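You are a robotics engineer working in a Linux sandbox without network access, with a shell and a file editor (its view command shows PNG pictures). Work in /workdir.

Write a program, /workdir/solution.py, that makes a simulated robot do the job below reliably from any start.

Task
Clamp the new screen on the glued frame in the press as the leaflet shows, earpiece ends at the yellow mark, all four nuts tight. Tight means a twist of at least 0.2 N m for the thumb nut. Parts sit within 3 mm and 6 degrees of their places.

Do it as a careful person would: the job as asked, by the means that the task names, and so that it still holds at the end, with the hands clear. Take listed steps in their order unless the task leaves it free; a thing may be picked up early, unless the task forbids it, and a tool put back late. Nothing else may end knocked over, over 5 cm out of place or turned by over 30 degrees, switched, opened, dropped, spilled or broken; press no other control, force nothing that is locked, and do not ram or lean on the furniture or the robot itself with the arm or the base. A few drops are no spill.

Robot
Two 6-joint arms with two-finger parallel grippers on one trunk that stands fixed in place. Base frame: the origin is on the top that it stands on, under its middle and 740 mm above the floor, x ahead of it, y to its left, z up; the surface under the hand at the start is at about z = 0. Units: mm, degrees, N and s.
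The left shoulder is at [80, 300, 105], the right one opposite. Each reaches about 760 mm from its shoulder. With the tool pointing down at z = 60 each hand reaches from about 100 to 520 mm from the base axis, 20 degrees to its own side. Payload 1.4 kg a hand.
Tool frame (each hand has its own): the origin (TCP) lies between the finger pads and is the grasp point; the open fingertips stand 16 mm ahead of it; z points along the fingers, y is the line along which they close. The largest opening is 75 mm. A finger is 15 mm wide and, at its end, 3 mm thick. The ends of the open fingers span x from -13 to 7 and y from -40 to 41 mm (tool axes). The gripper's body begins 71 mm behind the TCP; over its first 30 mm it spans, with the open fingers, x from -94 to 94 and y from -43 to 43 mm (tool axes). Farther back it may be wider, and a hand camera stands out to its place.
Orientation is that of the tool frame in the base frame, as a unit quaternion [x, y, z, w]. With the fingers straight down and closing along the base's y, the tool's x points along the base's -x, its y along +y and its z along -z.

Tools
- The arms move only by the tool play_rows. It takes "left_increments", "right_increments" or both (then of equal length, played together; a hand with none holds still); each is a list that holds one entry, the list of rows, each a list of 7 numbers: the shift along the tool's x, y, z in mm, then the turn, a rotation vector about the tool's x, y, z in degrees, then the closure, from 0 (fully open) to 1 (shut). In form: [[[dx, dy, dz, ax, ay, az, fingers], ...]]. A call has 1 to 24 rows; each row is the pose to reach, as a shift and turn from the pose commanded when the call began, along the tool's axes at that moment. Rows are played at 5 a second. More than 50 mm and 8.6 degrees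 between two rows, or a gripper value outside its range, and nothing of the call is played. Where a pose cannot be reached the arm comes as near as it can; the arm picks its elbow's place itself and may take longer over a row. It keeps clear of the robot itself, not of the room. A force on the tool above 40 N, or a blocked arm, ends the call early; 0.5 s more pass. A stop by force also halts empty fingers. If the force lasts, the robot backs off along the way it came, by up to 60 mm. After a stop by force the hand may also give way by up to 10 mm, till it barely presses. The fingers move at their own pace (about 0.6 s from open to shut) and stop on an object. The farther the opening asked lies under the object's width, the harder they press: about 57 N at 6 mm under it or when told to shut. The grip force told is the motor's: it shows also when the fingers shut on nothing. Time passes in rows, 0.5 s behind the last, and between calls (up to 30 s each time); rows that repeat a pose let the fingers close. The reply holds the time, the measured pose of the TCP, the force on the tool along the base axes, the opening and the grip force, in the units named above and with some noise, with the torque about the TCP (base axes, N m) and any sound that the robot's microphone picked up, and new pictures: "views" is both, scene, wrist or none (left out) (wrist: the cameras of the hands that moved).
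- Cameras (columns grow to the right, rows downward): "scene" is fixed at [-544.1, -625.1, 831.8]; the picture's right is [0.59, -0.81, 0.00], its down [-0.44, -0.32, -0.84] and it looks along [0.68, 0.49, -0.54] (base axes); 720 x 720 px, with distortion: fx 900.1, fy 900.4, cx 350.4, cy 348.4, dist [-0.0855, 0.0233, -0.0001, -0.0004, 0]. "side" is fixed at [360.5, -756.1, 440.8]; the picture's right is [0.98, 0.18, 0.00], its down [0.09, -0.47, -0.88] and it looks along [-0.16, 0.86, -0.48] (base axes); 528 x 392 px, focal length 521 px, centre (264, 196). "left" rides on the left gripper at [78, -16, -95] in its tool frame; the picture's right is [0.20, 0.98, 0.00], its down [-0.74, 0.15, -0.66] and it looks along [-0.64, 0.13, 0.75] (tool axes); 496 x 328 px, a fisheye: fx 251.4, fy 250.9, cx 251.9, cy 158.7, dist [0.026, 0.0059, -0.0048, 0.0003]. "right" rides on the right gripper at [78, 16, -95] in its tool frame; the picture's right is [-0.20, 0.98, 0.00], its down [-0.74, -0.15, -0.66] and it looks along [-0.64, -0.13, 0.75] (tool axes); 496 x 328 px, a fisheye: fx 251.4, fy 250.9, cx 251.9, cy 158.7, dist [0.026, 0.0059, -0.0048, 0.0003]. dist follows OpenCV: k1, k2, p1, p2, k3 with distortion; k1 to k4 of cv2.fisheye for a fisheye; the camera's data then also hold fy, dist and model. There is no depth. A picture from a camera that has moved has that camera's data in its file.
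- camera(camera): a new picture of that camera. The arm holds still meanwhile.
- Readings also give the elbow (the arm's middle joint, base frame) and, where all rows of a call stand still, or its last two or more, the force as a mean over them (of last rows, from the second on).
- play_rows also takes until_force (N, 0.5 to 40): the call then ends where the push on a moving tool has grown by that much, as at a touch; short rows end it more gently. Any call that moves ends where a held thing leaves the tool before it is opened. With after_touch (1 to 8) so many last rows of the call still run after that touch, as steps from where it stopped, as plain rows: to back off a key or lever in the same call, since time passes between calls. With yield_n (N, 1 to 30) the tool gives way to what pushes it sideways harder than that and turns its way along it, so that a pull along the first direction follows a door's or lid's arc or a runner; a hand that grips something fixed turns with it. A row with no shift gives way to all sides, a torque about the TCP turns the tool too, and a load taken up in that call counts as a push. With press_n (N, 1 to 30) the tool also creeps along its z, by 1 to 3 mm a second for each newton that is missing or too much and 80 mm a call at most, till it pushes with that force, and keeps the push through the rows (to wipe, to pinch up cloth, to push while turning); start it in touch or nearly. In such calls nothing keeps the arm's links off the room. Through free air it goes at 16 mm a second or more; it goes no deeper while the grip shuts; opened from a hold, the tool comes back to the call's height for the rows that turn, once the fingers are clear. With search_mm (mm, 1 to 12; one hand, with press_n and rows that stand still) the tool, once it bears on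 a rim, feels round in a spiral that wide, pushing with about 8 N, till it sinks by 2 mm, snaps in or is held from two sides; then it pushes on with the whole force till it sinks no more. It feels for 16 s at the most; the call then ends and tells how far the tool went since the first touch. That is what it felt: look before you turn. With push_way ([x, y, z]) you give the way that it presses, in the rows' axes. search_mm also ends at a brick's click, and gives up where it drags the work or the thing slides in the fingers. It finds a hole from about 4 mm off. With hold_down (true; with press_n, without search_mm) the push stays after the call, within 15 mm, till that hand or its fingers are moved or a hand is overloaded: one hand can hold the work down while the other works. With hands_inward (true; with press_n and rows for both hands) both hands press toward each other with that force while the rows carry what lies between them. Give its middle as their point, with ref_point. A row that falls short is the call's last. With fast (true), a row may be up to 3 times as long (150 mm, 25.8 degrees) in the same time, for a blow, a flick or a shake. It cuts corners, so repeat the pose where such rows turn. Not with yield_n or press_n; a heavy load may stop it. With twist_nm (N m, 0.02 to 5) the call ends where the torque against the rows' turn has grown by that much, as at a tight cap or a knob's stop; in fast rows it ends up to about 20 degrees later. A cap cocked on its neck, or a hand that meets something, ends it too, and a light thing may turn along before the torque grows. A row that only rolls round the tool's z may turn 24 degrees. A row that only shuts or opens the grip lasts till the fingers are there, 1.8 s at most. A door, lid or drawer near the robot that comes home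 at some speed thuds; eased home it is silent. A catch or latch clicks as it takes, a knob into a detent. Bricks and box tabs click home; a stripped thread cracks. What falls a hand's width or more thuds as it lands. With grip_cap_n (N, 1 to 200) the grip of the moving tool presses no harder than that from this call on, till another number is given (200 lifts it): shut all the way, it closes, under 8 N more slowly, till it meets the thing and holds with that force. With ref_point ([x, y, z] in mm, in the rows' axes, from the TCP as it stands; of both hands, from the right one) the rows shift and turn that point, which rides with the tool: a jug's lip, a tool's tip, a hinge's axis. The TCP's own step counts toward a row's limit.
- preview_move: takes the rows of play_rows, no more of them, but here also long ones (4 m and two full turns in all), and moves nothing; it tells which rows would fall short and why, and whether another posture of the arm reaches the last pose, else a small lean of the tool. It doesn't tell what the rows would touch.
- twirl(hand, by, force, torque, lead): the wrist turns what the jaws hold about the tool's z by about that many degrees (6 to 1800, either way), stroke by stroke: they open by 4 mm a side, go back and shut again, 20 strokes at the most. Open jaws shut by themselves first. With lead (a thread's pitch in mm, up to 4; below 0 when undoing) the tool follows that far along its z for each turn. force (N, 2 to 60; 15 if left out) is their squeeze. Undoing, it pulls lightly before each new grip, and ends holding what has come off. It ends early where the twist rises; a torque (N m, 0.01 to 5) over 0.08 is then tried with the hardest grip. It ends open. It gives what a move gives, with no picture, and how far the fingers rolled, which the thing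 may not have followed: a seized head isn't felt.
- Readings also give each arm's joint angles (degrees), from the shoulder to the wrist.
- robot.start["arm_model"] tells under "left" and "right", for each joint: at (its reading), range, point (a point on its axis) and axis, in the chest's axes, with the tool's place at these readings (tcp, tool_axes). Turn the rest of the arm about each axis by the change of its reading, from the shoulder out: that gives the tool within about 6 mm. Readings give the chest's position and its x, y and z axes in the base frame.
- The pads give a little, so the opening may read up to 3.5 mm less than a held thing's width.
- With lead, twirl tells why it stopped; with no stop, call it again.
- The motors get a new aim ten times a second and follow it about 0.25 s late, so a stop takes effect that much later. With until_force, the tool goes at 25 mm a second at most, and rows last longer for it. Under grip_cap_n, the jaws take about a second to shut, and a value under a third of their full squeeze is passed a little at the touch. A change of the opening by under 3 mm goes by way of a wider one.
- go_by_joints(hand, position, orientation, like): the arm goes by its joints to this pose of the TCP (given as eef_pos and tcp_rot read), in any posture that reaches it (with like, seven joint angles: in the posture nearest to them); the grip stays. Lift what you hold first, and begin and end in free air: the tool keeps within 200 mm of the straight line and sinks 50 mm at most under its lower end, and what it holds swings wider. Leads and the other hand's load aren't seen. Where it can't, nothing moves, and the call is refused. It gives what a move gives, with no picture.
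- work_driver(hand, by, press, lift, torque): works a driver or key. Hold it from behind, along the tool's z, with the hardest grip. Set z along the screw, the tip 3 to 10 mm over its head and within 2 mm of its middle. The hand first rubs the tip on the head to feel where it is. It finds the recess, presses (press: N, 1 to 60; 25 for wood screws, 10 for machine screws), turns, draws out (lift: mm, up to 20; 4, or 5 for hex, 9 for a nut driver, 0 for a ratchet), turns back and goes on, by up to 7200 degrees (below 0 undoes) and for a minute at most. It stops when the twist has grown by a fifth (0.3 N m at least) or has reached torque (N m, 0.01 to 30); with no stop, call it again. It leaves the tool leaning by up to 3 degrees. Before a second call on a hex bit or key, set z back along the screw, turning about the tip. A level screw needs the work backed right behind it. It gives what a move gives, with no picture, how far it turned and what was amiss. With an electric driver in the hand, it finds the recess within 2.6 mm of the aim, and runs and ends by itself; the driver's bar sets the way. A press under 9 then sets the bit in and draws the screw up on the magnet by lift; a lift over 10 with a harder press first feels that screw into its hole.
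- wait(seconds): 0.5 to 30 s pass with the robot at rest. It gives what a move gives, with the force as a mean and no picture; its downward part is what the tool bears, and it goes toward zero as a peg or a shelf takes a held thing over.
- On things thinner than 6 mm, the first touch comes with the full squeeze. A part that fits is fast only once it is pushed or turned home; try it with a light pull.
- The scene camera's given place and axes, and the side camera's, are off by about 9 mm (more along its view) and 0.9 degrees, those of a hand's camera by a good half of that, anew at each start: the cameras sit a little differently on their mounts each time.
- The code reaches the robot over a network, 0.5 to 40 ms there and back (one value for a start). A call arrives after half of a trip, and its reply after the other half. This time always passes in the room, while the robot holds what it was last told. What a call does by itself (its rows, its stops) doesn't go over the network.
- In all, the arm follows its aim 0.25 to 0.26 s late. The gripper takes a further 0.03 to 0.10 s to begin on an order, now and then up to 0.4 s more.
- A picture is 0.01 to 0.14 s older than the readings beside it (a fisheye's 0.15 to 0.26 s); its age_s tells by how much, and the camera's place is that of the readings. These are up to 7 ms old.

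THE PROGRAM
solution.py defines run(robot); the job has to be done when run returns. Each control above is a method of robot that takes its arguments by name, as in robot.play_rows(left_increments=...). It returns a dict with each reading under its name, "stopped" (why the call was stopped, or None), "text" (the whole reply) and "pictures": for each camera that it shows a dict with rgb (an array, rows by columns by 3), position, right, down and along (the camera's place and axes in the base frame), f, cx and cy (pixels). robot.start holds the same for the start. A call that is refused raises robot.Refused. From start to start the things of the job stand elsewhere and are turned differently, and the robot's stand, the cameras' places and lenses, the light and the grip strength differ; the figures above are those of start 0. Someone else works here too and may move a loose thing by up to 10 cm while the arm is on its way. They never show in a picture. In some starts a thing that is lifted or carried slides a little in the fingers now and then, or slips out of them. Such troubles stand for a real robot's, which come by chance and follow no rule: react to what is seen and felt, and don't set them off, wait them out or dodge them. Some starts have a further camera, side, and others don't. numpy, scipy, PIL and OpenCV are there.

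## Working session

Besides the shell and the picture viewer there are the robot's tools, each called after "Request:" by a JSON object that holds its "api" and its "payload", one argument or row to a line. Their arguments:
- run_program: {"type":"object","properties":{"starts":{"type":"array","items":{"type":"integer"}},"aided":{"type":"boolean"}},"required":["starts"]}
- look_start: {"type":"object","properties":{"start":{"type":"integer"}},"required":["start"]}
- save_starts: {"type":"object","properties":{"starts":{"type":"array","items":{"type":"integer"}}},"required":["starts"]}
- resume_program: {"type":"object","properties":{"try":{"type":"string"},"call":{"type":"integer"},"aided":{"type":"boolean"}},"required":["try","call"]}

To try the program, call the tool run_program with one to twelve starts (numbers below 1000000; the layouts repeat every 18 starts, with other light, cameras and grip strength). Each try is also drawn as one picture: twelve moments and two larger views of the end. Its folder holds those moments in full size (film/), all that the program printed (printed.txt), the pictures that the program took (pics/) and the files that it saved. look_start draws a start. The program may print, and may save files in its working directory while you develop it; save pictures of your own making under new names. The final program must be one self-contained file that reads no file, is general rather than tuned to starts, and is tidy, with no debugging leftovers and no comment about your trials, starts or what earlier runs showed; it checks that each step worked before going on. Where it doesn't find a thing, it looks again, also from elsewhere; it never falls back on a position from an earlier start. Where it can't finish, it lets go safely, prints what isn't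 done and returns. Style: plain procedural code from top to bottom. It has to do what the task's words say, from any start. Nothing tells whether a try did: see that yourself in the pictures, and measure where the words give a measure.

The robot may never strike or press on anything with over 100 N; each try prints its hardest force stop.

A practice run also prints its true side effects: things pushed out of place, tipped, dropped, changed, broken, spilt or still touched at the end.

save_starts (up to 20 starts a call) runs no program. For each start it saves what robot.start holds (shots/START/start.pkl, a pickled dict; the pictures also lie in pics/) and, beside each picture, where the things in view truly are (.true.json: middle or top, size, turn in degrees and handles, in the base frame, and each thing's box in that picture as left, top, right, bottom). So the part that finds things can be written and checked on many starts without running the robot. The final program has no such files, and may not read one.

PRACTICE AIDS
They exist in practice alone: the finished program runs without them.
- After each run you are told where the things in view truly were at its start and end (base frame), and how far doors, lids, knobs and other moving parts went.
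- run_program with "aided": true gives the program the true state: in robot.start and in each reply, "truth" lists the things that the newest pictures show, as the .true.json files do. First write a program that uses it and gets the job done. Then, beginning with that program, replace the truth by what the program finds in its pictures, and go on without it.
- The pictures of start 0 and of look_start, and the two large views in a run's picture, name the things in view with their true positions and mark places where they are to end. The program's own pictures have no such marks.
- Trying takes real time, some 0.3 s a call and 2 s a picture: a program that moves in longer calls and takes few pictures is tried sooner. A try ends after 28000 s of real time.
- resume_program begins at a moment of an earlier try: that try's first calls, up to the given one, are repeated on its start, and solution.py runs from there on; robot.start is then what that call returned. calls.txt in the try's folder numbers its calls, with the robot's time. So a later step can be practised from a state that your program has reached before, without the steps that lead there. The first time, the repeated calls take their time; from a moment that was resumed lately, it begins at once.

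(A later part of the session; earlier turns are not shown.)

```bash
cd /workdir && ls && cat build.py && wc -l src/* && cat src/a_geometry.py src/c_motion.py
```

```text
build.py
ex.py
kin.py
lib.py
m_survey.py
mont.py
off.py
old
pics
runs
shots
solution.py
src
start0
t20.py
t21.py
t22.py
t23.py
t24.py
t25.py
t26.py
t27.py
t28.py
t29.py
t30.py
t31.py
t32.py
t33.py
t34.py
v
vis.py
import sys,glob,re
main=sys.argv[1] if len(sys.argv)>1 else None
lib=''.join(open(f).read() for f in sorted(glob.glob('src/[a-y]_*.py')))
open('lib.py','w').write(lib)
if main=='final':
    s=lib+open('src/z_main.py').read()
    s=''.join(l for l in s.splitlines(True) if not l.rstrip().endswith('#D'))
    open('solution.py','w').write(s)
elif main: open('solution.py','w').write(lib+open(main).read())
  172 src/a_geometry.py
  342 src/b_vision.py
   72 src/c_motion.py
  249 src/d_parts.py
  145 src/e_planning.py
  980 total
"""Clamp a new screen on a glued frame in the screen press.

All work is done in the frame of the press: origin on the table under the middle of its base plate, y toward the
yellow mark, z up. Units are mm, radians (degrees where said), N and N m. Poses are 4 x 4 matrices.
"""
import cv2
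import numpy as np
from scipy.spatial.transform import Rotation
import pickle, time  #D
LOG = []  #D
def log(tag, **k): LOG.append(dict(tag=tag, **k))  #D
def note(*a):  #D
    with open('notes.txt', 'a') as f: print(*[np.round(x, 2) if isinstance(x, (np.ndarray, float)) else x for x in a], file=f)  #D
np.set_printoptions(precision=2, suppress=True, linewidth=200)  #D


class Record:
    """A bundle of named values."""

    def __init__(self, **values):
        self.__dict__.update(values)


class Setback(Exception):
    """A step did not go as it should; the message says how."""


# ---------------------------------------------------------------- poses

UP = np.array([0.0, 0.0, 1.0])


def shift(*offset):
    """Translation by three numbers or by (an array of) vectors."""
    offset = np.asarray(offset if len(offset) == 3 else offset[0], float)
    pose = np.tile(np.eye(4), offset.shape[:-1] + (1, 1))
    pose[..., :3, 3] = offset
    return pose


def turn(axis, angle):
    """Rotation about the axis 'x', 'y' or 'z' by (an array of) angles."""
    i, j = {'x': (1, 2), 'y': (2, 0), 'z': (0, 1)}[axis]
    pose = np.tile(np.eye(4), np.shape(angle) + (1, 1))
    pose[..., i, i] = pose[..., j, j] = np.cos(angle)
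    pose[..., j, i] = np.sin(angle)
    pose[..., i, j] = -np.sin(angle)
    return pose


def twist(step):
    """Pose of a shift and a rotation vector, given as six numbers."""
    step = np.asarray(step, float)
    pose = shift(step[..., :3])
    pose[..., :3, :3] = Rotation.from_rotvec(step[..., 3:].copy()).as_matrix()
    return pose


def step_between(start, end):
    """The six numbers that lead from one pose to another, along the axes of the first."""
    change = inverse(start) @ end
    return np.concatenate([change[..., :3, 3], Rotation.from_matrix(change[..., :3, :3]).as_rotvec()], -1)


def inverse(pose):
    return np.linalg.inv(pose)


def apply(pose, points):
    return np.asarray(points, float) @ np.swapaxes(pose[..., :3, :3], -1, -2) + pose[..., None, :3, 3]


def unit(vectors):
    return vectors / np.maximum(np.linalg.norm(vectors, axis=-1, keepdims=True), 1e-9)


def pointing(yaw, tilt):
    """Tool axes with the fingers down, then tipped by tilt toward the heading yaw (both in degrees)."""
    return turn('z', np.radians(yaw)) @ turn('y', np.pi - np.radians(tilt))


# ---------------------------------------------------------------- the arms

UPPER_ARM, FOREARM, WRIST, FOREARM_BEND = 264.0, 252.25, 74.0, np.radians(13.76)
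TCP_FROM_WRIST = np.array([44.0, 0.0, 166.3])
JOINT_LOW = np.radians([-140, -88, 2, -88, -88, -118])
JOINT_HIGH = np.radians([140, 118, 175, 88, 88, 118])
FRICTION_LAG = np.radians([0.25, 0.7, 0.65, 0.45, 0.42, 0.42])   # how far each joint trails its command


def forward(arm, joints):
    """Pose of the TCP in the robot's base frame, as the motors have it."""
    swing, shoulder, elbow, bend, side, roll = np.moveaxis(joints, -1, 0)
    pitches = np.stack([shoulder, shoulder + elbow - FOREARM_BEND, shoulder + elbow + bend], -1)
    lengths = [UPPER_ARM, FOREARM, WRIST]
    wrist = np.stack([20 + np.sin(pitches) @ lengths, 0 * swing, 105 + np.cos(pitches) @ lengths], -1)
    return (shift(60, 300 * arm.side, 0) @ turn('z', swing) @ shift(wrist) @ turn('y', pitches[..., 2])
            @ turn('x', side) @ turn('z', roll) @ shift(TCP_FROM_WRIST))


def backward(arm, pose):
    """Joint angles for a pose of the TCP in the robot's base frame."""
    wrist = pose[..., :3, 3] - pose[..., :3, :3] @ TCP_FROM_WRIST - [60, 300 * arm.side, 105]
    swing = np.arctan2(wrist[..., 1], wrist[..., 0])
    axes = turn('z', -swing) @ pose
    pitch = np.arctan2(axes[..., 0, 2], axes[..., 2, 2]) % (2 * np.pi)
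    out = np.hypot(wrist[..., 0], wrist[..., 1]) - 20 - WRIST * np.sin(pitch)
    up = wrist[..., 2] - WRIST * np.cos(pitch)
    fold = np.arccos(np.clip((out ** 2 + up ** 2 - UPPER_ARM ** 2 - FOREARM ** 2) / (2 * UPPER_ARM * FOREARM), -1, 1))
    shoulder = np.arctan2(out, up) - np.arctan2(FOREARM * np.sin(fold), UPPER_ARM + FOREARM * np.cos(fold))
    elbow = fold + FOREARM_BEND
    return np.stack([swing, shoulder, elbow, pitch - shoulder - elbow, -np.arcsin(np.clip(axes[..., 1, 2], -1, 1)),
                     np.arctan2(axes[..., 1, 0], axes[..., 1, 1])], -1)


def joint_room(joints):
    """Degrees left to the nearest joint limit, or to a stretched elbow; negative where out of reach."""
    room = np.minimum(joints - JOINT_LOW, JOINT_HIGH - joints).min(-1)
    return np.degrees(np.minimum(room, joints[..., 2] - FOREARM_BEND - 0.3))


# The true tool differs from the reading by joint offsets (6), sag under weight (4), the place of the arm's foot (6)
# and the seat of the gripper (6). These are the sizes to expect.
ERROR_SPREAD = np.concatenate([np.radians([3, 3, 3, 3, 3, 3, 1, 1, 1, 1]), [60, 60, 2], np.radians([0.4, 0.4, 8]),
                               [1.5, 1.5, 1.5], np.radians([0.5, 0.5, 0.5])])


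def joint_error(joints, error):
    shoulder, elbow, bend, side = np.moveaxis(joints[..., 1:5], -1, 0)
    upper, fore, hand = np.sin(shoulder), np.sin(shoulder + elbow - FOREARM_BEND), np.sin(shoulder + elbow + bend)
    load = np.stack([0 * side, upper + 0.6 * fore + 0.3 * hand, fore + 0.5 * hand, hand, np.sin(side), 0 * side], -1)
    return error[:6] + load * np.concatenate([[0], error[6:10], [0]])


def modelled_pose(arm, joints, error):
    return twist(error[10:16]) @ arm.base @ forward(arm, joints + joint_error(joints, error)) @ twist(error[16:])


def local_error(arm, joints):
    """What the model missed at the arm's last sight of the press, fading with the distance from that posture."""
    nearness = np.exp(-np.sum((joints - arm.sighted) ** 2, -1) / (2 * np.radians(15) ** 2))
    return twist(nearness[..., None] * arm.missed)


def true_pose(arm, joints):
    """Pose of the TCP in the frame of the press for these joint readings."""
    return modelled_pose(arm, joints, arm.error) @ local_error(arm, joints)


def joints_for(arm, pose):
    """Joint readings at which the TCP truly has this pose."""
    pose = inverse(twist(arm.error[10:16]) @ arm.base) @ pose
    joints = backward(arm, pose)
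    joints = joints - joint_error(joints, arm.error)
    joints = backward(arm, pose @ inverse(twist(arm.error[16:]) @ local_error(arm, joints)))
    return joints - joint_error(joints - arm.error[:6], arm.error)


def learn_arm_error(arm):
    """Fit the error model to all sights of the press that this arm has had."""
    joints, poses, scales = (np.array(column) for column in zip(*arm.sights))
    scaled = arm.error / ERROR_SPREAD
    for _ in range(3):
        trials = scaled + np.vstack([0 * scaled, 1e-4 * np.eye(len(scaled))])
        misses = np.array([step_between(modelled_pose(arm, joints, trial * ERROR_SPREAD), poses) for trial in trials])
        misses = np.einsum('tni,nij->tnj', misses, scales)
        squares = (misses[0] ** 2).sum(1)
        weight = np.repeat(1 / (1 + squares / max(15, np.median(squares))), 6)
        slope = (misses[1:] - misses[0]).reshape(len(scaled), -1) / 1e-4
        scaled = scaled - np.linalg.solve(slope * weight @ slope.T + np.eye(len(scaled)),
                                          slope * weight @ misses[0].ravel() + scaled)
    arm.error = scaled * ERROR_SPREAD


# ---------------------------------------------------------------- moving

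ARMS = [new_arm('left', 1), new_arm('right', -1)]


def take_readings(reply):
    for arm in ARMS:
        pose = shift(reply[arm.name + '_eef_pos'])
        pose[:3, :3] = Rotation.from_quat(reply[arm.name + '_tcp_rot']).as_matrix()
        arm.joints = backward(arm, pose)
        arm.opening = reply[arm.name + '_gripper_width']
        arm.force = np.array(reply[arm.name + '_ft_force'], float)
        arm.torque = np.array(reply[arm.name + '_ft_torque'], float)
    arm.time = reply['t']  #D
    return reply


def restart_rows(robot, arm, joints):
    """Go to these joint angles by an absolute move, so that the pose from which rows count is known."""
    joints = np.clip(joints, JOINT_LOW + 0.02, JOINT_HIGH - 0.02)
    pose = forward(arm, joints)
    take_readings(robot.go_by_joints(hand=arm.name, position=pose[:3, 3].tolist(),
                                     orientation=Rotation.from_matrix(pose[:3, :3]).as_quat().tolist()))
    arm.command = joints


def play(robot, arm, postures, closure=None, **options):
    """Command one posture a row. Gives the reply, or raises Setback where the robot stopped early."""
    postures = np.clip(postures, JOINT_LOW + 0.005, JOINT_HIGH - 0.005)
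    closures = np.broadcast_to(arm.closure if closure is None else closure, len(postures))
    for first in range(0, len(postures), 24):
        steps = step_between(forward(arm, arm.command), forward(arm, postures[first:first + 24]))
        rows = np.column_stack([steps[:, :3], np.degrees(steps[:, 3:]), closures[first:first + 24]])
        reply = take_readings(robot.play_rows(**{arm.name + '_increments': [rows.tolist()]}, **options))
        arm.command, arm.closure = postures[first:first + 24][-1], float(rows[-1, 6])
        log('play', h=arm.name, cmd=arm.command, q=arm.joints, F=arm.force, M=arm.torque, w=arm.opening, t=reply['t'], text=reply['text'])  #D
        if reply['stopped']:
            note('STOP', reply['text'])  #D
            restart_rows(robot, arm, arm.joints)
            raise Setback(f"the {arm.name} arm stopped: {reply['stopped']}")
    return reply


def between(arm, start, end, stride=40.0):
    """Postures that lead from one posture to another in rows of at most stride mm, with an easy start and end."""
    for count in range(1, 200):
        share = np.arange(count + 1) / count
        postures = start + (end - start) * (share - 0.6 * np.sin(2 * np.pi * share) / (2 * np.pi))[:, None]
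        poses = forward(arm, postures)
        steps = step_between(poses[:-1], poses[1:])
        if np.linalg.norm(steps[:, :3], axis=1).max() < stride and np.linalg.norm(steps[:, 3:], axis=1).max() < 0.142:
            return postures[1:]


def glide(robot, arm, *stations, stride=40.0, closure=None):
    """Move through these postures by the joints."""
    legs = [between(arm, start, end, stride) for start, end in zip((arm.command,) + stations, stations)]
    play(robot, arm, np.vstack(legs), closure)


def look(robot, arm):
    """A picture from the arm's camera, taken at rest."""
    picture = play(robot, arm, [arm.command], views='wrist')['pictures'][arm.name]
    log('pic', h=arm.name, q=arm.joints, w=arm.opening, pic={k: v for k, v in picture.items()}, cam=true_pose(arm, arm.joints) @ arm.mount, mount=arm.mount, balance=arm.balance)  #D
    return make_view(arm, picture)


def mirrored(arm, degrees):
    """A posture of the left arm, or its mirror image for the right one."""
    return np.radians(degrees) * [arm.side, 1, 1, 1, arm.side, arm.side]
```

```bash
cd /workdir && cat src/b_vision.py
```

```text
# ---------------------------------------------------------------- hand cameras

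# Edge of a finger as its hand's camera sees it (tool axes, y from the finger's inner face), and the difference
# between the finger nearer to the camera and the farther one.
FINGER_EDGE = np.array([[-51.48, 2.33, -35.28], [-9.16, -0.09, 12.26], [4.97, 0.23, 16.0], [5.13, 2.94, 15.88],
                        [5.37, 7.66, -11.76], [5.26, 24.41, -51.64], [4.15, 25.3, -58.02]])
FINGER_EDGE_SKEW = np.array([[0, -0.17, 0], [1.28, 0, 1.47], [0, 0, 0], [0, 0, 0], [0.21, -0.24, 0],
                             [0.06, -1.22, 2.26], [-0.64, -0.48, 0]])


def pixels(view, points):
    """Where points in the camera's frame lie in its fisheye picture."""
    spread = np.maximum(np.hypot(points[..., 0], points[..., 1]), 1e-9)
    angle = np.arctan2(spread, points[..., 2])
    bent = angle * np.polyval(view.bending, np.minimum(angle ** 2, 2.5))
    return points[..., :2] * (bent / spread)[..., None] * view.focal + view.centre


def rays(view, spots):
    """Directions, in the frame of the press, in which these pixels look."""
    flat = (np.asarray(spots, float) - view.centre) / view.focal
    bent = np.linalg.norm(flat, axis=-1, keepdims=True)
    angle = bent
    for _ in range(6):
        angle = bent / np.polyval(view.bending, angle ** 2)
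    return np.concatenate([unit(flat) * np.sin(angle), np.cos(angle)], -1) @ view.camera[:3, :3].T


def on_level(view, spots, height):
    """Points at this height that show at these pixels."""
    eye, way = view.camera[:3, 3], rays(view, spots)
    return eye + way * (height - eye[2]) / np.minimum(way[..., 2:], -1e-3)


def in_mask(mask, spots):
    column, row = np.round(spots).astype(int).T
    return mask[np.clip(row, 0, mask.shape[0] - 1), np.clip(column, 0, mask.shape[1] - 1)]


def sample_line(corners, step, closed=True):
    """Evenly spaced points along a polygon, and its direction at each."""
    corners = np.vstack([corners, corners[:1]]) if closed else np.asarray(corners)
    sides = np.diff(corners, axis=0)
    ends = np.concatenate([[0], np.cumsum(np.linalg.norm(sides, axis=1))])
    count = max(8, int(ends[-1] / step))
    at = (np.arange(count) + 0.5) * ends[-1] / count
    side = np.searchsorted(ends, at) - 1
    return corners[side] + unit(sides[side]) * (at - ends[side])[:, None], unit(sides[side])


def finger_edge(arm, side, opening):
    return (FINGER_EDGE + side * arm.side * FINGER_EDGE_SKEW + [0, opening / 2, 0]) * [1, side, 1]


def blank_out(view, mask, polygon, grow):
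    """Clear a polygon, given in the camera's frame, from a mask."""
    canvas = mask.view(np.uint8)
    corners = [np.round(pixels(view, sample_line(polygon, 3)[0])).astype(np.int32)]
    cv2.fillPoly(canvas, corners, 0)
    cv2.polylines(canvas, corners, True, 0, 2 * grow + 1)


def make_view(arm, picture):
    """A picture with the camera's pose and masks of where it shows anything (whole) and the room (free)."""
    view = Record(arm=arm, rgb=picture['rgb'].astype(np.float32) * arm.balance, joints=arm.joints, opening=arm.opening,
                  focal=np.array([picture['f'], picture['fy']]), centre=np.array([picture['cx'], picture['cy']]),
                  bending=np.append(np.flip(picture['dist']), 1), camera=true_pose(arm, arm.joints) @ arm.mount)
    row, column = np.indices(view.rgb.shape[:2])
    view.whole = np.hypot(column - view.centre[0], row - view.centre[1]) < 1.07 * view.focal[0]
    view.whole[:3] = view.whole[-3:] = view.whole[:, :3] = view.whole[:, -3:] = False
    view.free = view.whole.copy()
    hidden = [np.array([[5, -65, -62], [5, 65, -62], [5, 65, -110], [5, -65, -110]])]
    for side in (-1, 1):
        edge = finger_edge(arm, side, arm.opening)
        hidden.append(np.vstack([edge, edge[-1] - 16 * UP, edge[0] - 45 * UP]))
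    for polygon in hidden:
        blank_out(view, view.free, apply(inverse(arm.mount), polygon), 3)
    return view


# ---------------------------------------------------------------- fitting shapes to edges

def ring(radius, height, centre=(0, 0), count=36):
    angle = np.arange(count) * 2 * np.pi / count
    return np.stack([centre[0] + radius * np.cos(angle), centre[1] + radius * np.sin(angle), height + 0 * angle], 1)


def lathe(*profile, centre=(0, 0)):
    """Points of a convex body of revolution, from pairs of radius and height."""
    return np.vstack([ring(radius, height, centre) for radius, height in profile])


def oblong(half_x, half_y, height, centre=(0, 0), rounding=0.0):
    """Corners of a level rectangle, counterclockwise."""
    angle = (np.arange(4)[:, None] + np.linspace(0, 1, 7 if rounding else 1)).ravel() * np.pi / 2
    corner = np.repeat([[1, 1], [-1, 1], [-1, -1], [1, -1]], len(angle) // 4, 0) * [half_x - rounding, half_y - rounding]
    flat = centre + corner + rounding * np.stack([np.cos(angle), np.sin(angle)], 1)
    return np.column_stack([flat, np.full(len(flat), height)])


def slab(half_x, half_y, bottom, top, centre=(0, 0), rounding=0.0):
    return np.vstack([oblong(half_x, half_y, height, centre, rounding) for height in (bottom, top)])


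def outline(points, eye):
    """Those points of a convex body that form its outline, counterclockwise as seen from the eye."""
    sight = points - eye
    ahead = -UP if np.all(unit(sight)[:, 2] < -0.05) else unit(unit(sight).mean(0))
    across = unit(np.cross(ahead, np.eye(3)[np.argmin(np.abs(ahead))]))
    flat = sight @ np.stack([across, np.cross(across, ahead)], 1) / np.maximum(sight @ ahead, 1e-3)[:, None]
    return points[cv2.convexHull((1000 * flat).astype(np.float32), returnPoints=False)[:, 0]]


def find_edges(view, spots, normals, reach, cue):
    """Along each normal, the offset and strength of the best edge where the cue is high within and low without."""
    offsets = np.arange(-reach - 3, reach + 3.1, 0.5)
    tangents = normals[:, ::-1] * [1, -1]
    profile = sum(cv2.remap(view.rgb, ((spots + aside * tangents)[:, None] + offsets[:, None] * normals[:, None])
                            .astype(np.float32), None, cv2.INTER_LINEAR, borderMode=cv2.BORDER_REPLICATE)
                  for aside in (-0.8, 0, 0.8)) / 3
    likeness = cue(profile)
    change = np.linalg.norm(profile[:, 7:-3] - profile[:, 3:-7], axis=2)
    drop = np.clip(likeness[:, :-10] - likeness[:, 10:], 0, 1)[:, 1:-1]
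    before, middle, after = change[:, :-2], change[:, 1:-1], change[:, 2:]
    strength = np.where((middle >= before) & (middle >= after), middle * drop, 0)
    offsets = offsets[6:-6]
    best = np.arange(len(spots)), np.argmax(np.sqrt(strength) * (1 - 0.4 * np.abs(offsets) / reach), 1)
    fraction = (before[best] - after[best]) / np.minimum(before[best] - 2 * middle[best] + after[best], -1e-6)
    return offsets[best[1]] + 0.25 * np.clip(fraction, -1, 1), strength[best]


def fit_pose(guess, spread, views, to_camera, edges, reaches, slack=0.05):
    """Move a pose until a model's edges lie on those in the pictures.

    spread says how far off the guess may be along and about its own axes, slack by how many pixels each picture.
    to_camera(view, poses) gives the transforms from the model to the camera; edges(view, transform) lists the model's
    edges as (points, directions, cue, mask). The result holds the pose and how many of the points in sight match.
    """
    pose = guess
    nudge = np.array([1e-3] * 3 + [1e-5] * 3)
    nudges = twist(np.vstack([0 * nudge, np.diag(nudge)]))
    # Unknowns: the step of the pose, how far outward all edges seem to lie, and the shift of each picture.
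    firmness = np.diag(np.concatenate([spread, [0.25], [slack] * 2 * len(views)]) ** -2.0)
    step = np.zeros(len(firmness))
    for reach in reaches:
        slopes, gaps, sighted = [np.zeros((0, len(step)))], [np.zeros(0)], 0
        for view, column in zip(views, range(7, len(step), 2)):
            transforms, moved = to_camera(view, pose @ nudges), step[column:column + 2]
            for points, directions, cue, mask in edges(view, transforms[0]):
                spots = pixels(view, apply(transforms, points))
                normals = unit(pixels(view, apply(transforms[0], points + 0.2 * directions)) - spots[0])[:, ::-1] * [-1, 1]
                shown = in_mask(mask, spots[0])
                if not shown.any():
                    continue
                spots, normals = spots[:, shown] + moved, normals[shown]
                gap, strength = find_edges(view, spots[0], normals, reach, cue)
                found = (strength > 4) & in_mask(mask, spots[0] + gap[:, None] * normals)
                slope = np.zeros((len(gap), len(step)))
                slope[:, :6] = ((spots[1:] - spots[0]) * normals).sum(2).T / nudge
                slope[:, 6], slope[:, column:column + 2] = 1, normals
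                slopes.append(slope[found])
                gaps.append((gap + normals @ moved)[found])
                sighted += len(gap)
        slope, gap = np.vstack(slopes), np.concatenate(gaps)
        drift, step[:6] = np.append(step_between(guess, pose), 0 * step[6:]), 0
        for _ in range(6):
            weight = 2 / (1 + ((slope @ step - gap) / max(reach / 5, 0.5)) ** 2) / max(1, reach / 3) ** 2
            step = np.linalg.solve(slope.T * weight @ slope + firmness, slope.T * weight @ gap - firmness @ drift)
        pose = pose @ twist(step[:6])
    misses = slope @ step - gap
    matched = int(np.sum(np.abs(misses) < 0.9))
    return Record(pose=pose, sighted=sighted, matched=matched, share=matched / max(sighted, 12), bias=step[6],
                  score=np.exp(-2 * misses ** 2).sum() / max(sighted, 12), certainty=(slope.T * weight @ slope)[:6, :6])


# ---------------------------------------------------------------- colours

def ramp(value, low, high):
    return np.clip((value - low) / (high - low), 0, 1)


def bright(rgb):
    return rgb.mean(-1) / 30


def dark(rgb):
    return -bright(rgb)


def shares(rgb):
    """The three colours as shares of the strongest one, and that one's strength."""
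    strength = rgb.max(-1)
    return (*np.moveaxis(rgb, -1, 0) / (strength + 4), strength)


def yellow(rgb):
    red, green, blue, _ = shares(rgb)
    return ramp(np.minimum(red, 1.2 * green) - blue, 0.33, 0.58) * ramp(green, 0.55, 0.7)


def crimson(rgb):
    red, green, blue, strength = shares(rgb)
    return ramp(red - green, 0.15, 0.5) * ramp(blue / (green + 0.05), 0.4, 0.6) * ramp(strength, 15, 35)


def orange(rgb):
    red, green, blue, strength = shares(rgb)
    return ramp(red - green, 0.2, 0.38) * ramp(-blue / (green + 0.05), -0.7, -0.45) * ramp(strength, 15, 35)


def brassy(rgb):
    red, green, blue, strength = shares(rgb)
    matt = ramp(1 - blue / (green + 0.02), 0.33, 0.55) * ramp(green, 0.55, 0.68) * ramp(red, 0.6, 0.75)
    gleaming = ramp(green - blue, 0.1, 0.25) * ramp(green, 0.88, 0.94) * ramp(red, 0.8, 0.9) * ramp(strength, 130, 170)
    return np.maximum(matt * ramp(strength, 15, 30), gleaming)


def azure(rgb):
    red, _, blue, strength = shares(rgb)
    return ramp(blue - red, 0.2, 0.48) * ramp(rgb[..., 2] / (rgb[..., 1] + 4), 1.1, 1.35) * ramp(strength, 15, 35)


def grassy(rgb):
    red, green, blue, strength = shares(rgb)
    return ramp(green - np.maximum(red, blue), 0.16, 0.3) * ramp(strength, 15, 35)


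def white(rgb):
    return ramp(rgb.min(-1), 75, 140) * ramp(rgb[..., 2] / (rgb.max(-1) + 1), 0.68, 0.86)


def black(rgb):
    return ramp(-rgb.max(-1), -65, -40)


# ---------------------------------------------------------------- the station

MAT_TOP, RAIL_TOP, PRESS_TOP, STUD_TOP = 8.0, 15.0, 24.0, 77.0
MAT, PRESS, MARK = slab(135, 380, 0, MAT_TOP), oblong(68, 100, PRESS_TOP), oblong(30, 7, PRESS_TOP, (0, 89))
RACK = oblong(13, 117, 20, (15, -245))
HOLES = [(35.5, 52), (35.5, -52), (0, 68.5), (0, -68.5), (-35.5, 52), (-35.5, -52)]
STUDS = [(52, 38), (-52, -38), (52, -38), (-52, 38)]


def station_edges(view, transform):
    eye = inverse(transform)[:3, 3]
    edges = [(*sample_line(PRESS, 6), bright, view.free), (*sample_line(MARK, 3), yellow, view.free),
             (*sample_line(outline(MAT, eye), 12), dark, view.free), (*sample_line(RACK, 12), white, view.free)]
    holes = [sample_line(ring(3, PRESS_TOP, hole), 3) for hole in HOLES]
    return edges + [(np.vstack([h[0] for h in holes]), np.vstack([h[1] for h in holes]), dark, view.free)]


def fit_station(view, tool, spread, reaches):
    """The pose of the TCP at which the press, its mark and its mat lie as the picture shows them."""
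    return fit_pose(tool, np.repeat([spread, spread / 300], 3), [view], lambda v, poses: inverse(poses @ v.arm.mount),
                    station_edges, reaches)


def blobs(likeness, least):
    """Pixel coordinates of each connected patch that has at least so many pixels."""
    count, labels, stats, _ = cv2.connectedComponentsWithStats((likeness > 0.5).astype(np.uint8))
    return [np.argwhere(labels == k)[:, ::-1] for k in range(1, count) if stats[k, cv2.CC_STAT_AREA] >= least]


def spot_press(view):
    """Try each patch that could be the yellow mark; gives pairs of a fit and the robot's base as seen from the press."""
    found = []
    for patch in blobs(yellow(view.rgb) * view.free, 40):
        middle, sides, angle = cv2.minAreaRect(on_level(view, patch, PRESS_TOP)[:, :2].astype(np.float32))
        if 42 < max(sides) < 85 and 7 < min(sides) < 26:
            for heading in angle + 90 * (sides[1] > sides[0]) + np.array([0, 180]):
                base = inverse(shift(*middle, 0) @ turn('z', np.radians(heading)) @ shift(0, -89, 0))
                found.append((fit_station(view, base @ view.camera @ inverse(view.arm.mount), 30, (14, 12, 9, 6, 4, 3, 2)),
                              base @ view.arm.base))
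    return found


def calibrate_mount(arm, views):
    """Find where the camera sits on its gripper from the fingers' edges against the wall."""
    def edges(view, transform):
        lines = [sample_line(finger_edge(arm, side, view.opening)[::side], 3, closed=False) for side in (-1, 1)]
        return [(points[2:-2], -directions[2:-2], dark, view.whole) for points, directions in lines]

    return fit_pose(arm.mount, [5, 5, 5, 0.006, 0.006, 0.006], views, lambda view, poses: inverse(poses), edges,
                    (20, 14, 10, 6, 4, 3, 2, 2))


def new_arm(name, side):
    skew = turn('z', np.radians(-11.69 * side))
    mount = shift(-2, 0, 0) @ skew @ shift(79.5, 0, -95.3) @ turn('y', np.radians(-41)) @ turn('z', np.pi / 2)
    return Record(name=name, side=side, mount=mount, held=None, balance=np.ones(3, np.float32), base=np.eye(4),
                  error=0 * ERROR_SPREAD, sights=[], sighted=np.zeros(6), missed=np.zeros(6),
                  joints=None, command=None, opening=75.0, closure=0.0, force=np.zeros(3), torque=np.zeros(3))


def add_sight(arm, joints, fit):
    """Learn from a fitted pose of the TCP, in each direction as much as its picture tells."""
    doubt = inverse(fit.certainty / 10 + 1e-6 * np.eye(6)) + np.diag(np.repeat([0.7, 0.003], 3) ** 2)
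    arm.sights.append((joints, fit.pose, np.linalg.cholesky(inverse(doubt))))
    learn_arm_error(arm)
    arm.sighted, arm.missed = joints, step_between(modelled_pose(arm, joints, arm.error), fit.pose)


def take_bearings(view, spread=3.0, reaches=(6, 4, 3, 2), least=25):
    """Correct the camera's pose in a view, and the arm's error model, by what the view shows of the station."""
    arm = view.arm
    fit = fit_station(view, modelled_pose(arm, view.joints, arm.error), spread, reaches)
    good = fit.matched >= least and fit.share > 0.55
    if good:
        add_sight(arm, view.joints, fit)
    view.camera = true_pose(arm, view.joints) @ arm.mount
    view.fit = fit  #D
    return good


def calibrate_arm(arm, views):
    """Find the press in a round of views, then the arm's errors and the camera's colour cast. False if it is not seen."""
    found = [(fit, base, view) for view in views for fit, base in spot_press(view) if fit.matched > 120]
    if not found:
        return False
    fit, arm.base, first = max(found, key=lambda entry: entry[0].matched)
    add_sight(arm, first.joints, fit)
    for least in (110, 60, 25):
        before = len(arm.sights)
        for view in sorted(views, key=lambda view: np.linalg.norm(view.joints - first.joints)):
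            take_bearings(view, least / 8, (14, 10, 8, 6, 4, 3, 2) if least > 25 else (8, 6, 4, 3, 2), least)
        if len(arm.sights) > before:
            del arm.sights[:before]
    mat = np.stack(np.meshgrid(np.arange(-120, 121, 15), np.arange(-360, 361, 15), MAT_TOP), -1).reshape(-1, 3)
    colours = []
    for view in views:
        spots = pixels(view, apply(inverse(view.camera), mat))
        column, row = np.round(spots[in_mask(view.free, spots)]).astype(int).T
        colours.append(view.rgb[row, column])
    colours = np.vstack(colours)
    colours = colours[colours.max(1) < np.percentile(colours.max(1), 60)]
    arm.balance = (np.array([58, 60, 66]) / np.median(colours, 0)).astype(np.float32)
    for view in views:
        view.rgb *= arm.balance
    return True
```

```bash
cd /workdir && cat src/d_parts.py
```

```text
# ---------------------------------------------------------------- the parts
# A part's frame lies in the middle of its coloured body, z up, y along its length toward the earpiece end.
# body: its convex hull; foot: the height of its frame over what it stands on; bores: its holes, as radius and centre;
# marks: what it looks like from above, as colour, points and weight.

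def patch(half_x, half_y, height, centre=(0, 0)):
    grid = np.meshgrid(np.arange(-half_x, half_x + 0.1, 2), np.arange(-half_y, half_y + 0.1, 2), height)
    return np.stack(grid, -1).reshape(-1, 3) + [*centre, 0]


def round_kind(name, cue, body, foot, bore):
    radius, _, half = body.max(0)
    marks = [(cue, np.vstack([ring(share * radius, half) for share in (0.6, 0.8)]), 1),
             (cue, np.vstack([ring(radius + gap, 0) for gap in (6, 9)]), -1)]
    return Record(name=name, cue=cue, body=body, marks=marks, half=half, foot=foot, width=2 * radius, length=2 * radius,
                  round=True, symmetric=True, bores=[(bore, (0, 0))] if bore else [])


def long_kind(name, cue, width, length, height, rounding, marks=(), bores=()):
    def rim(gap):
        return sample_line(oblong(width / 2 + gap, length / 2 + gap, height / 2, rounding=rounding), 2)[0]

    own = [(cue, rim(-1.2), 0.6), *marks] if marks else [(cue, patch(width / 2 - 2, length / 2 - 2, height / 2), 1)]
    return Record(name=name, cue=cue, body=slab(width / 2, length / 2, -height / 2, height / 2, rounding=rounding),
                  marks=own + [(cue, np.vstack([rim(8), rim(12)]), -1)], half=height / 2, foot=height / 2, width=width,
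                  length=length, round=False, symmetric=not marks, bores=bores)


PEG = round_kind('stop peg', crimson, lathe((6, -12), (6, 5), (3, 12)), 22, None)
PAD = long_kind('bed pad', grassy, 58, 124, 6, 8)
FRAME = long_kind('glued frame', white, 58, 124, 7, 8, [(orange, patch(5, 5, 1, (0, -48)), 0.6)])
SCREEN = long_kind('new screen', white, 58, 124, 4, 8, [
    (white, np.vstack([patch(22, 0, 2, (0, y)) for y in (49.5, 59)]), 0.5), (white, patch(20, 0, 2, (0, -49.5)), -0.4),
    (orange, patch(4, 52, 2), -4)])
PLATE = long_kind('pressure plate', orange, 58, 124, 12, 8)
BAR = long_kind('clamp bar', azure, 18, 128, 10, 1, bores=[(3.5, (0, 52)), (3.5, (0, -52))])
SPACER = round_kind('spacer', white, lathe((8, -4.5), (8, 4.5)), 4.5, 3.5)
NUT = round_kind('thumb nut', brassy, lathe((14, -7), (14, 7)), 7, 3)
KINDS = [PEG, PAD, FRAME, SCREEN, PLATE, BAR, SPACER, NUT]   # in the order of the leaflet

PEG.goals = [shift(x, y, PRESS_TOP + PEG.half) for x, y in HOLES]
PAD.goals, FRAME.goals, SCREEN.goals, PLATE.goals = ([shift(0, 0, height)] for height in (27, 33.5, 39, 47))
BAR.goals = [shift(0, y, 58) @ turn('z', np.pi / 2) for y in (38, -38)]
SPACER.goals = [shift(x, y, 67.5) for x, y in STUDS]
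NUT.goals = [shift(x, y, STUD_TOP + NUT.half - 2) for x, y in STUDS]

# What is known of the table: the leaflet's pose, the loose parts and those in the press, as records of kind and pose.
TABLE = Record(leaflet=shift(152, 0, 0) @ turn('y', np.radians(30)), loose=[], placed=[])
LEAFLET = np.array([[0, 210, 320], [0, 210, 0], [0, -210, 0], [0, -210, 320.0]])
MAP_CORNER, MAP_SIZE = np.array([-540, -800]), (960, 1500)


def solid(kind, pose):
    return apply(pose, np.vstack([kind.body, ring(2.5, -kind.foot)]))


def raise_map(heights, points, top=None):
    """Enter a convex body in a map of heights with cells of 1 mm."""
    hull = cv2.convexHull(np.round((points[:, :2] - MAP_CORNER)[:, ::-1] * 16).astype(np.int32))
    column, row, width, height = cv2.boundingRect(np.clip(hull // 16, 0, np.flip(MAP_SIZE) - 2))
    window = heights[row:row + height + 1, column:column + width + 1]
    layer = np.zeros_like(window)
    cv2.fillConvexPoly(layer, hull - [16 * column, 16 * row], float(points[:, 2].max() if top is None else top), shift=4)
    np.maximum(window, layer, out=window)


def height_at(heights, points):
    cell = np.clip(np.round(points[..., :2] - MAP_CORNER).astype(int), 0, np.array(MAP_SIZE) - 1)
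    return heights[cell[..., 0], cell[..., 1]]


def floor_map():
    """Heights of all that a part can lie on."""
    heights = np.zeros(MAP_SIZE, np.float32)
    for body in [MAT, PRESS, RACK, oblong(125, 4, RAIL_TOP, (0, 170)), oblong(125, 4, RAIL_TOP, (0, 240))]:
        raise_map(heights, body)
    for part in TABLE.placed:
        raise_map(heights, solid(part.kind, part.pose))
    return heights


def part_edges(kind, masks=None):
    """The edge model of a part for fit_pose."""
    def edges(view, transform):
        eye, mask = inverse(transform)[:3, 3], view.free if masks is None else masks
        step = np.linalg.norm(eye) / view.focal[0] * (1.5 if kind.round else 3)
        found = [(*sample_line(outline(kind.body, eye), step), kind.cue, mask)]
        face = np.sign(eye[2])
        if abs(eye[2]) > 0.3 * np.linalg.norm(eye) and step < (1.3 if kind.round else 2.6):
            found += [(*sample_line(ring(radius, face * kind.half, centre)[::int(face)], 1.2), dark, mask)
                      for radius, centre in kind.bores]
        return found
    return edges


def mean_colour(cue, points, view):
    """How strongly the points that a view shows have a colour: the sum and their number."""
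    spots = pixels(view, apply(inverse(view.camera), points))
    column, row = np.round(spots[in_mask(view.free, spots)]).astype(int).T
    return cue(view.rgb[row, column]).sum(), len(row)


def colour_match(kind, pose, views):
    """How well the colours in the views fit a part at this pose, from about 0 to 1."""
    def mean(cue, points_for):
        total, count = np.sum([mean_colour(cue, apply(pose, points_for(view)), view) for view in views], 0)
        return total / max(count, 6)

    def drawn_in(view):
        points, _ = sample_line(outline(kind.body, (inverse(pose) @ view.camera)[:3, 3]), 2)
        return points * (1 - 2.5 / np.abs(kind.body).max(0))

    if kind.symmetric:
        return mean(kind.cue, drawn_in)
    return sum(weight * mean(cue, lambda view: points) for cue, points, weight in kind.marks)


def views_of(point, views, most):
    """The nearest views that show this point."""
    seen = []
    for view in views:
        local = apply(inverse(view.camera), point + np.vstack([np.eye(3), -np.eye(3)]) * 6)
        seen.append((np.linalg.norm(local[0]) / (in_mask(view.free, pixels(view, local)).mean() + 1e-6), len(seen)))
    return [views[k] for distance, k in sorted(seen)[:most] if distance < min(600, 1.7 * min(seen)[0])]


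def resting_poses(kind, place, heading, floor):
    """Ways in which a part may lie at a place, as (pose, spread for the fit, head start in the score)."""
    under = patch(kind.width / 2, kind.length / 2, 0)
    under = apply(turn('z', heading), under[np.linalg.norm(under, axis=1) < (kind.width / 2 + 4 if kind.round else 999)])
    heights = height_at(floor, under[:, :2] + place)
    levels = set(heights[np.linalg.norm(under, axis=1) < 7].tolist()) if kind.round else {heights.max()}
    ways = [(shift(*place, level + kind.foot) @ turn('z', heading), [8, 8, 1.2, 0.01, 0.01, 0.15], 0.06) for level in levels]
    if kind.round:
        for level in levels:
            for angle in np.arange(8 if kind is PEG else 4) * np.pi / 4:
                ways.append((shift(*place, level + kind.width / 2) @ turn('z', angle) @ turn('y', np.pi / 2),
                             [1.5, 8, 8, 0.5, 0.1 if kind is PEG else 0.02, 0.1], 0))
    if kind is not PEG and np.ptp(heights) > 3:
        # Over a step it may lean: the lowest plane that clears the floor under it, for a few middles of weight.
        angle, rise = (a.ravel() for a in np.meshgrid(np.arange(48) * np.pi / 24, np.tan(np.radians(np.arange(2, 46, 2)))))
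        slopes = np.stack([np.cos(angle), np.sin(angle)], 1) * rise[:, None]
        lifts = (heights - slopes @ under[:, :2].T).max(1)
        for k in {np.argmin(lifts + slopes @ middle[:2]) for middle in ring(4, 0, count=4)}:
            lean = turn('z', angle[k]) @ turn('y', -np.arctan(rise[k])) @ turn('z', heading - angle[k])
            if rise[k] > 0.05:
                ways.append((shift(*place, lifts[k] + kind.foot) @ lean,
                             [5, 5, 2, 0.2, 0.2, 0.1] if kind.round else [8, 8, 2, 0.03, 0.08, 0.15], 0.02))
    if not kind.symmetric:
        ways += [(pose @ turn('z', np.pi), spread, bonus) for pose, spread, bonus in ways]
    return ways


def fit_part(kind, pose, spread, views, reaches):
    fit = fit_pose(pose, spread, views, lambda view, poses: inverse(view.camera) @ poses, part_edges(kind), reaches,
                   0.8 if len(views) > 1 else 0.05)
    fit.kind, fit.colour = kind, colour_match(kind, fit.pose, views)
    return fit


def best_fit(kind, place, heading, views, floor):
    """The part as it lies at about this place, or None."""
    views = views_of(np.append(place, height_at(floor, place) + kind.foot), views, 3)
    fits = []
    for pose, spread, bonus in resting_poses(kind, place, heading, floor) if views else []:
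        fit = fit_part(kind, pose, spread, views, (7, 5, 3, 2))
        fit.merit = fit.score + 0.3 * fit.colour + bonus
        fits.append(fit)
    return max(fits, key=lambda fit: fit.merit, default=None)


def top_view(views, cues, lift, floor, grid):
    """How strongly each colour shows, over all views, at a given height above each cell of a grid."""
    points = np.dstack([grid, height_at(floor, grid) + lift]).astype(np.float32)
    totals, weights = {cue: np.zeros(grid.shape[:2], np.float32) for cue in cues}, 1e-3
    for view in views:
        local = points @ view.camera[:3, :3] - view.camera[:3, 3] @ view.camera[:3, :3]
        spots = pixels(view, local).astype(np.float32)
        mask = view.free.copy()
        blank_out(view, mask, apply(inverse(view.camera) @ TABLE.leaflet, LEAFLET), 2)
        weight = cv2.remap(mask.astype(np.float32), spots, None, cv2.INTER_NEAREST) * ramp(-np.linalg.norm(local, axis=2), -600, -200) ** 2
        for cue in cues:
            totals[cue] += weight * cv2.remap(cue(view.rgb).astype(np.float32), spots, None, cv2.INTER_LINEAR)
        weights = weights + weight
    return {cue: (total / weights).astype(np.float32) for cue, total in totals.items()}


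def likely_places(kind, colours, grid, cell):
    """Places and headings where the top view looks like this kind of part, the best first."""
    headings = np.radians(np.arange(0, 1 if kind.round else 180 if kind.symmetric else 360, 6))
    half = int((kind.length / 2 + 24) / cell)
    scores = []
    for heading in headings:
        stencils = {cue: np.zeros((2 * half + 1, 2 * half + 1), np.float32) for cue, _, _ in kind.marks}
        for cue, points, weight in kind.marks:
            cells = np.round(apply(turn('z', heading), points)[:, :2] / cell).astype(int) + half
            np.add.at(stencils[cue], tuple(cells.T), weight / len(points))
        scores.append(sum(cv2.filter2D(colours[cue], -1, stencil, borderType=cv2.BORDER_CONSTANT)
                          for cue, stencil in stencils.items()))
    best, chosen, places = np.max(scores, 0), np.argmax(scores, 0), []
    while best.max() > 0.25 and len(places) < (12 if kind.round else 4 if kind.symmetric else 8):
        spot = np.unravel_index(np.argmax(best), best.shape)
        places.append((grid[spot], headings[chosen[spot]], float(best[spot])))
        across = apply(turn('z', -places[-1][1]), np.dstack([grid - grid[spot], 0 * best]))
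        best[(np.abs(across[..., 0]) < 0.8 * kind.width + 8) & (np.abs(across[..., 1]) < 0.8 * kind.length + 8)] = 0
    return places


def overlaps(part, other):
    """Whether the middle of a part lies in another, seen from above."""
    hull = cv2.convexHull(solid(other.kind, other.pose)[:, :2].astype(np.float32))
    return cv2.pointPolygonTest(hull, part.pose[:2, 3].tolist(), True) > -4


def wanted(kind):
    """How many parts of a kind are not yet in the press."""
    return len(kind.goals) - sum(part.kind is kind for part in TABLE.placed)


def find_parts(views, kinds, centre=(-50, -30), extent=(380, 620)):
    """Add to the loose parts those of these kinds that the views show within a window of the table."""
    cell, floor, found = 3.0, floor_map(), []
    grid = np.stack(np.meshgrid(*[np.arange(c - e, c + e, cell) for c, e in zip(centre, extent)], indexing='ij'), -1)
    colours = top_view(views, {mark[0] for kind in kinds if kind is not PEG for mark in kind.marks}, 10, floor, grid)
    if PEG in kinds:
        colours.update(top_view(views, [crimson], 17, floor, grid))
    for kind in kinds:
        for place, heading, likeness in likely_places(kind, colours, grid, cell):
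            fit = best_fit(kind, place, heading, views, floor)
            if fit and fit.score > 0.45 and fit.colour > 0.45:
                fit.merit += 0.5 * min(likeness, 0.9) + (0 if kind.round else 0.3)
                found.append(fit)
    for part in sorted(found, key=lambda fit: -fit.merit):
        known = sum(other.kind is part.kind for other in TABLE.loose)
        rivals = TABLE.loose + [other for other in TABLE.placed if other.kind is part.kind]
        if known < wanted(part.kind) and not any(overlaps(part, other) for other in rivals):
            TABLE.loose.append(part)


def find_leaflet(views):
    def edges(view, transform):
        return [(*sample_line(LEAFLET, 12, closed=False), white, view.free)]

    fit = fit_pose(TABLE.leaflet, [10, 15, 3, 0.02, 0.05, 0.05], views, lambda view, poses: inverse(view.camera) @ poses,
                   edges, (14, 10, 6, 4, 3), 1.0)
    TABLE.leaflet = fit.pose
    return fit
```

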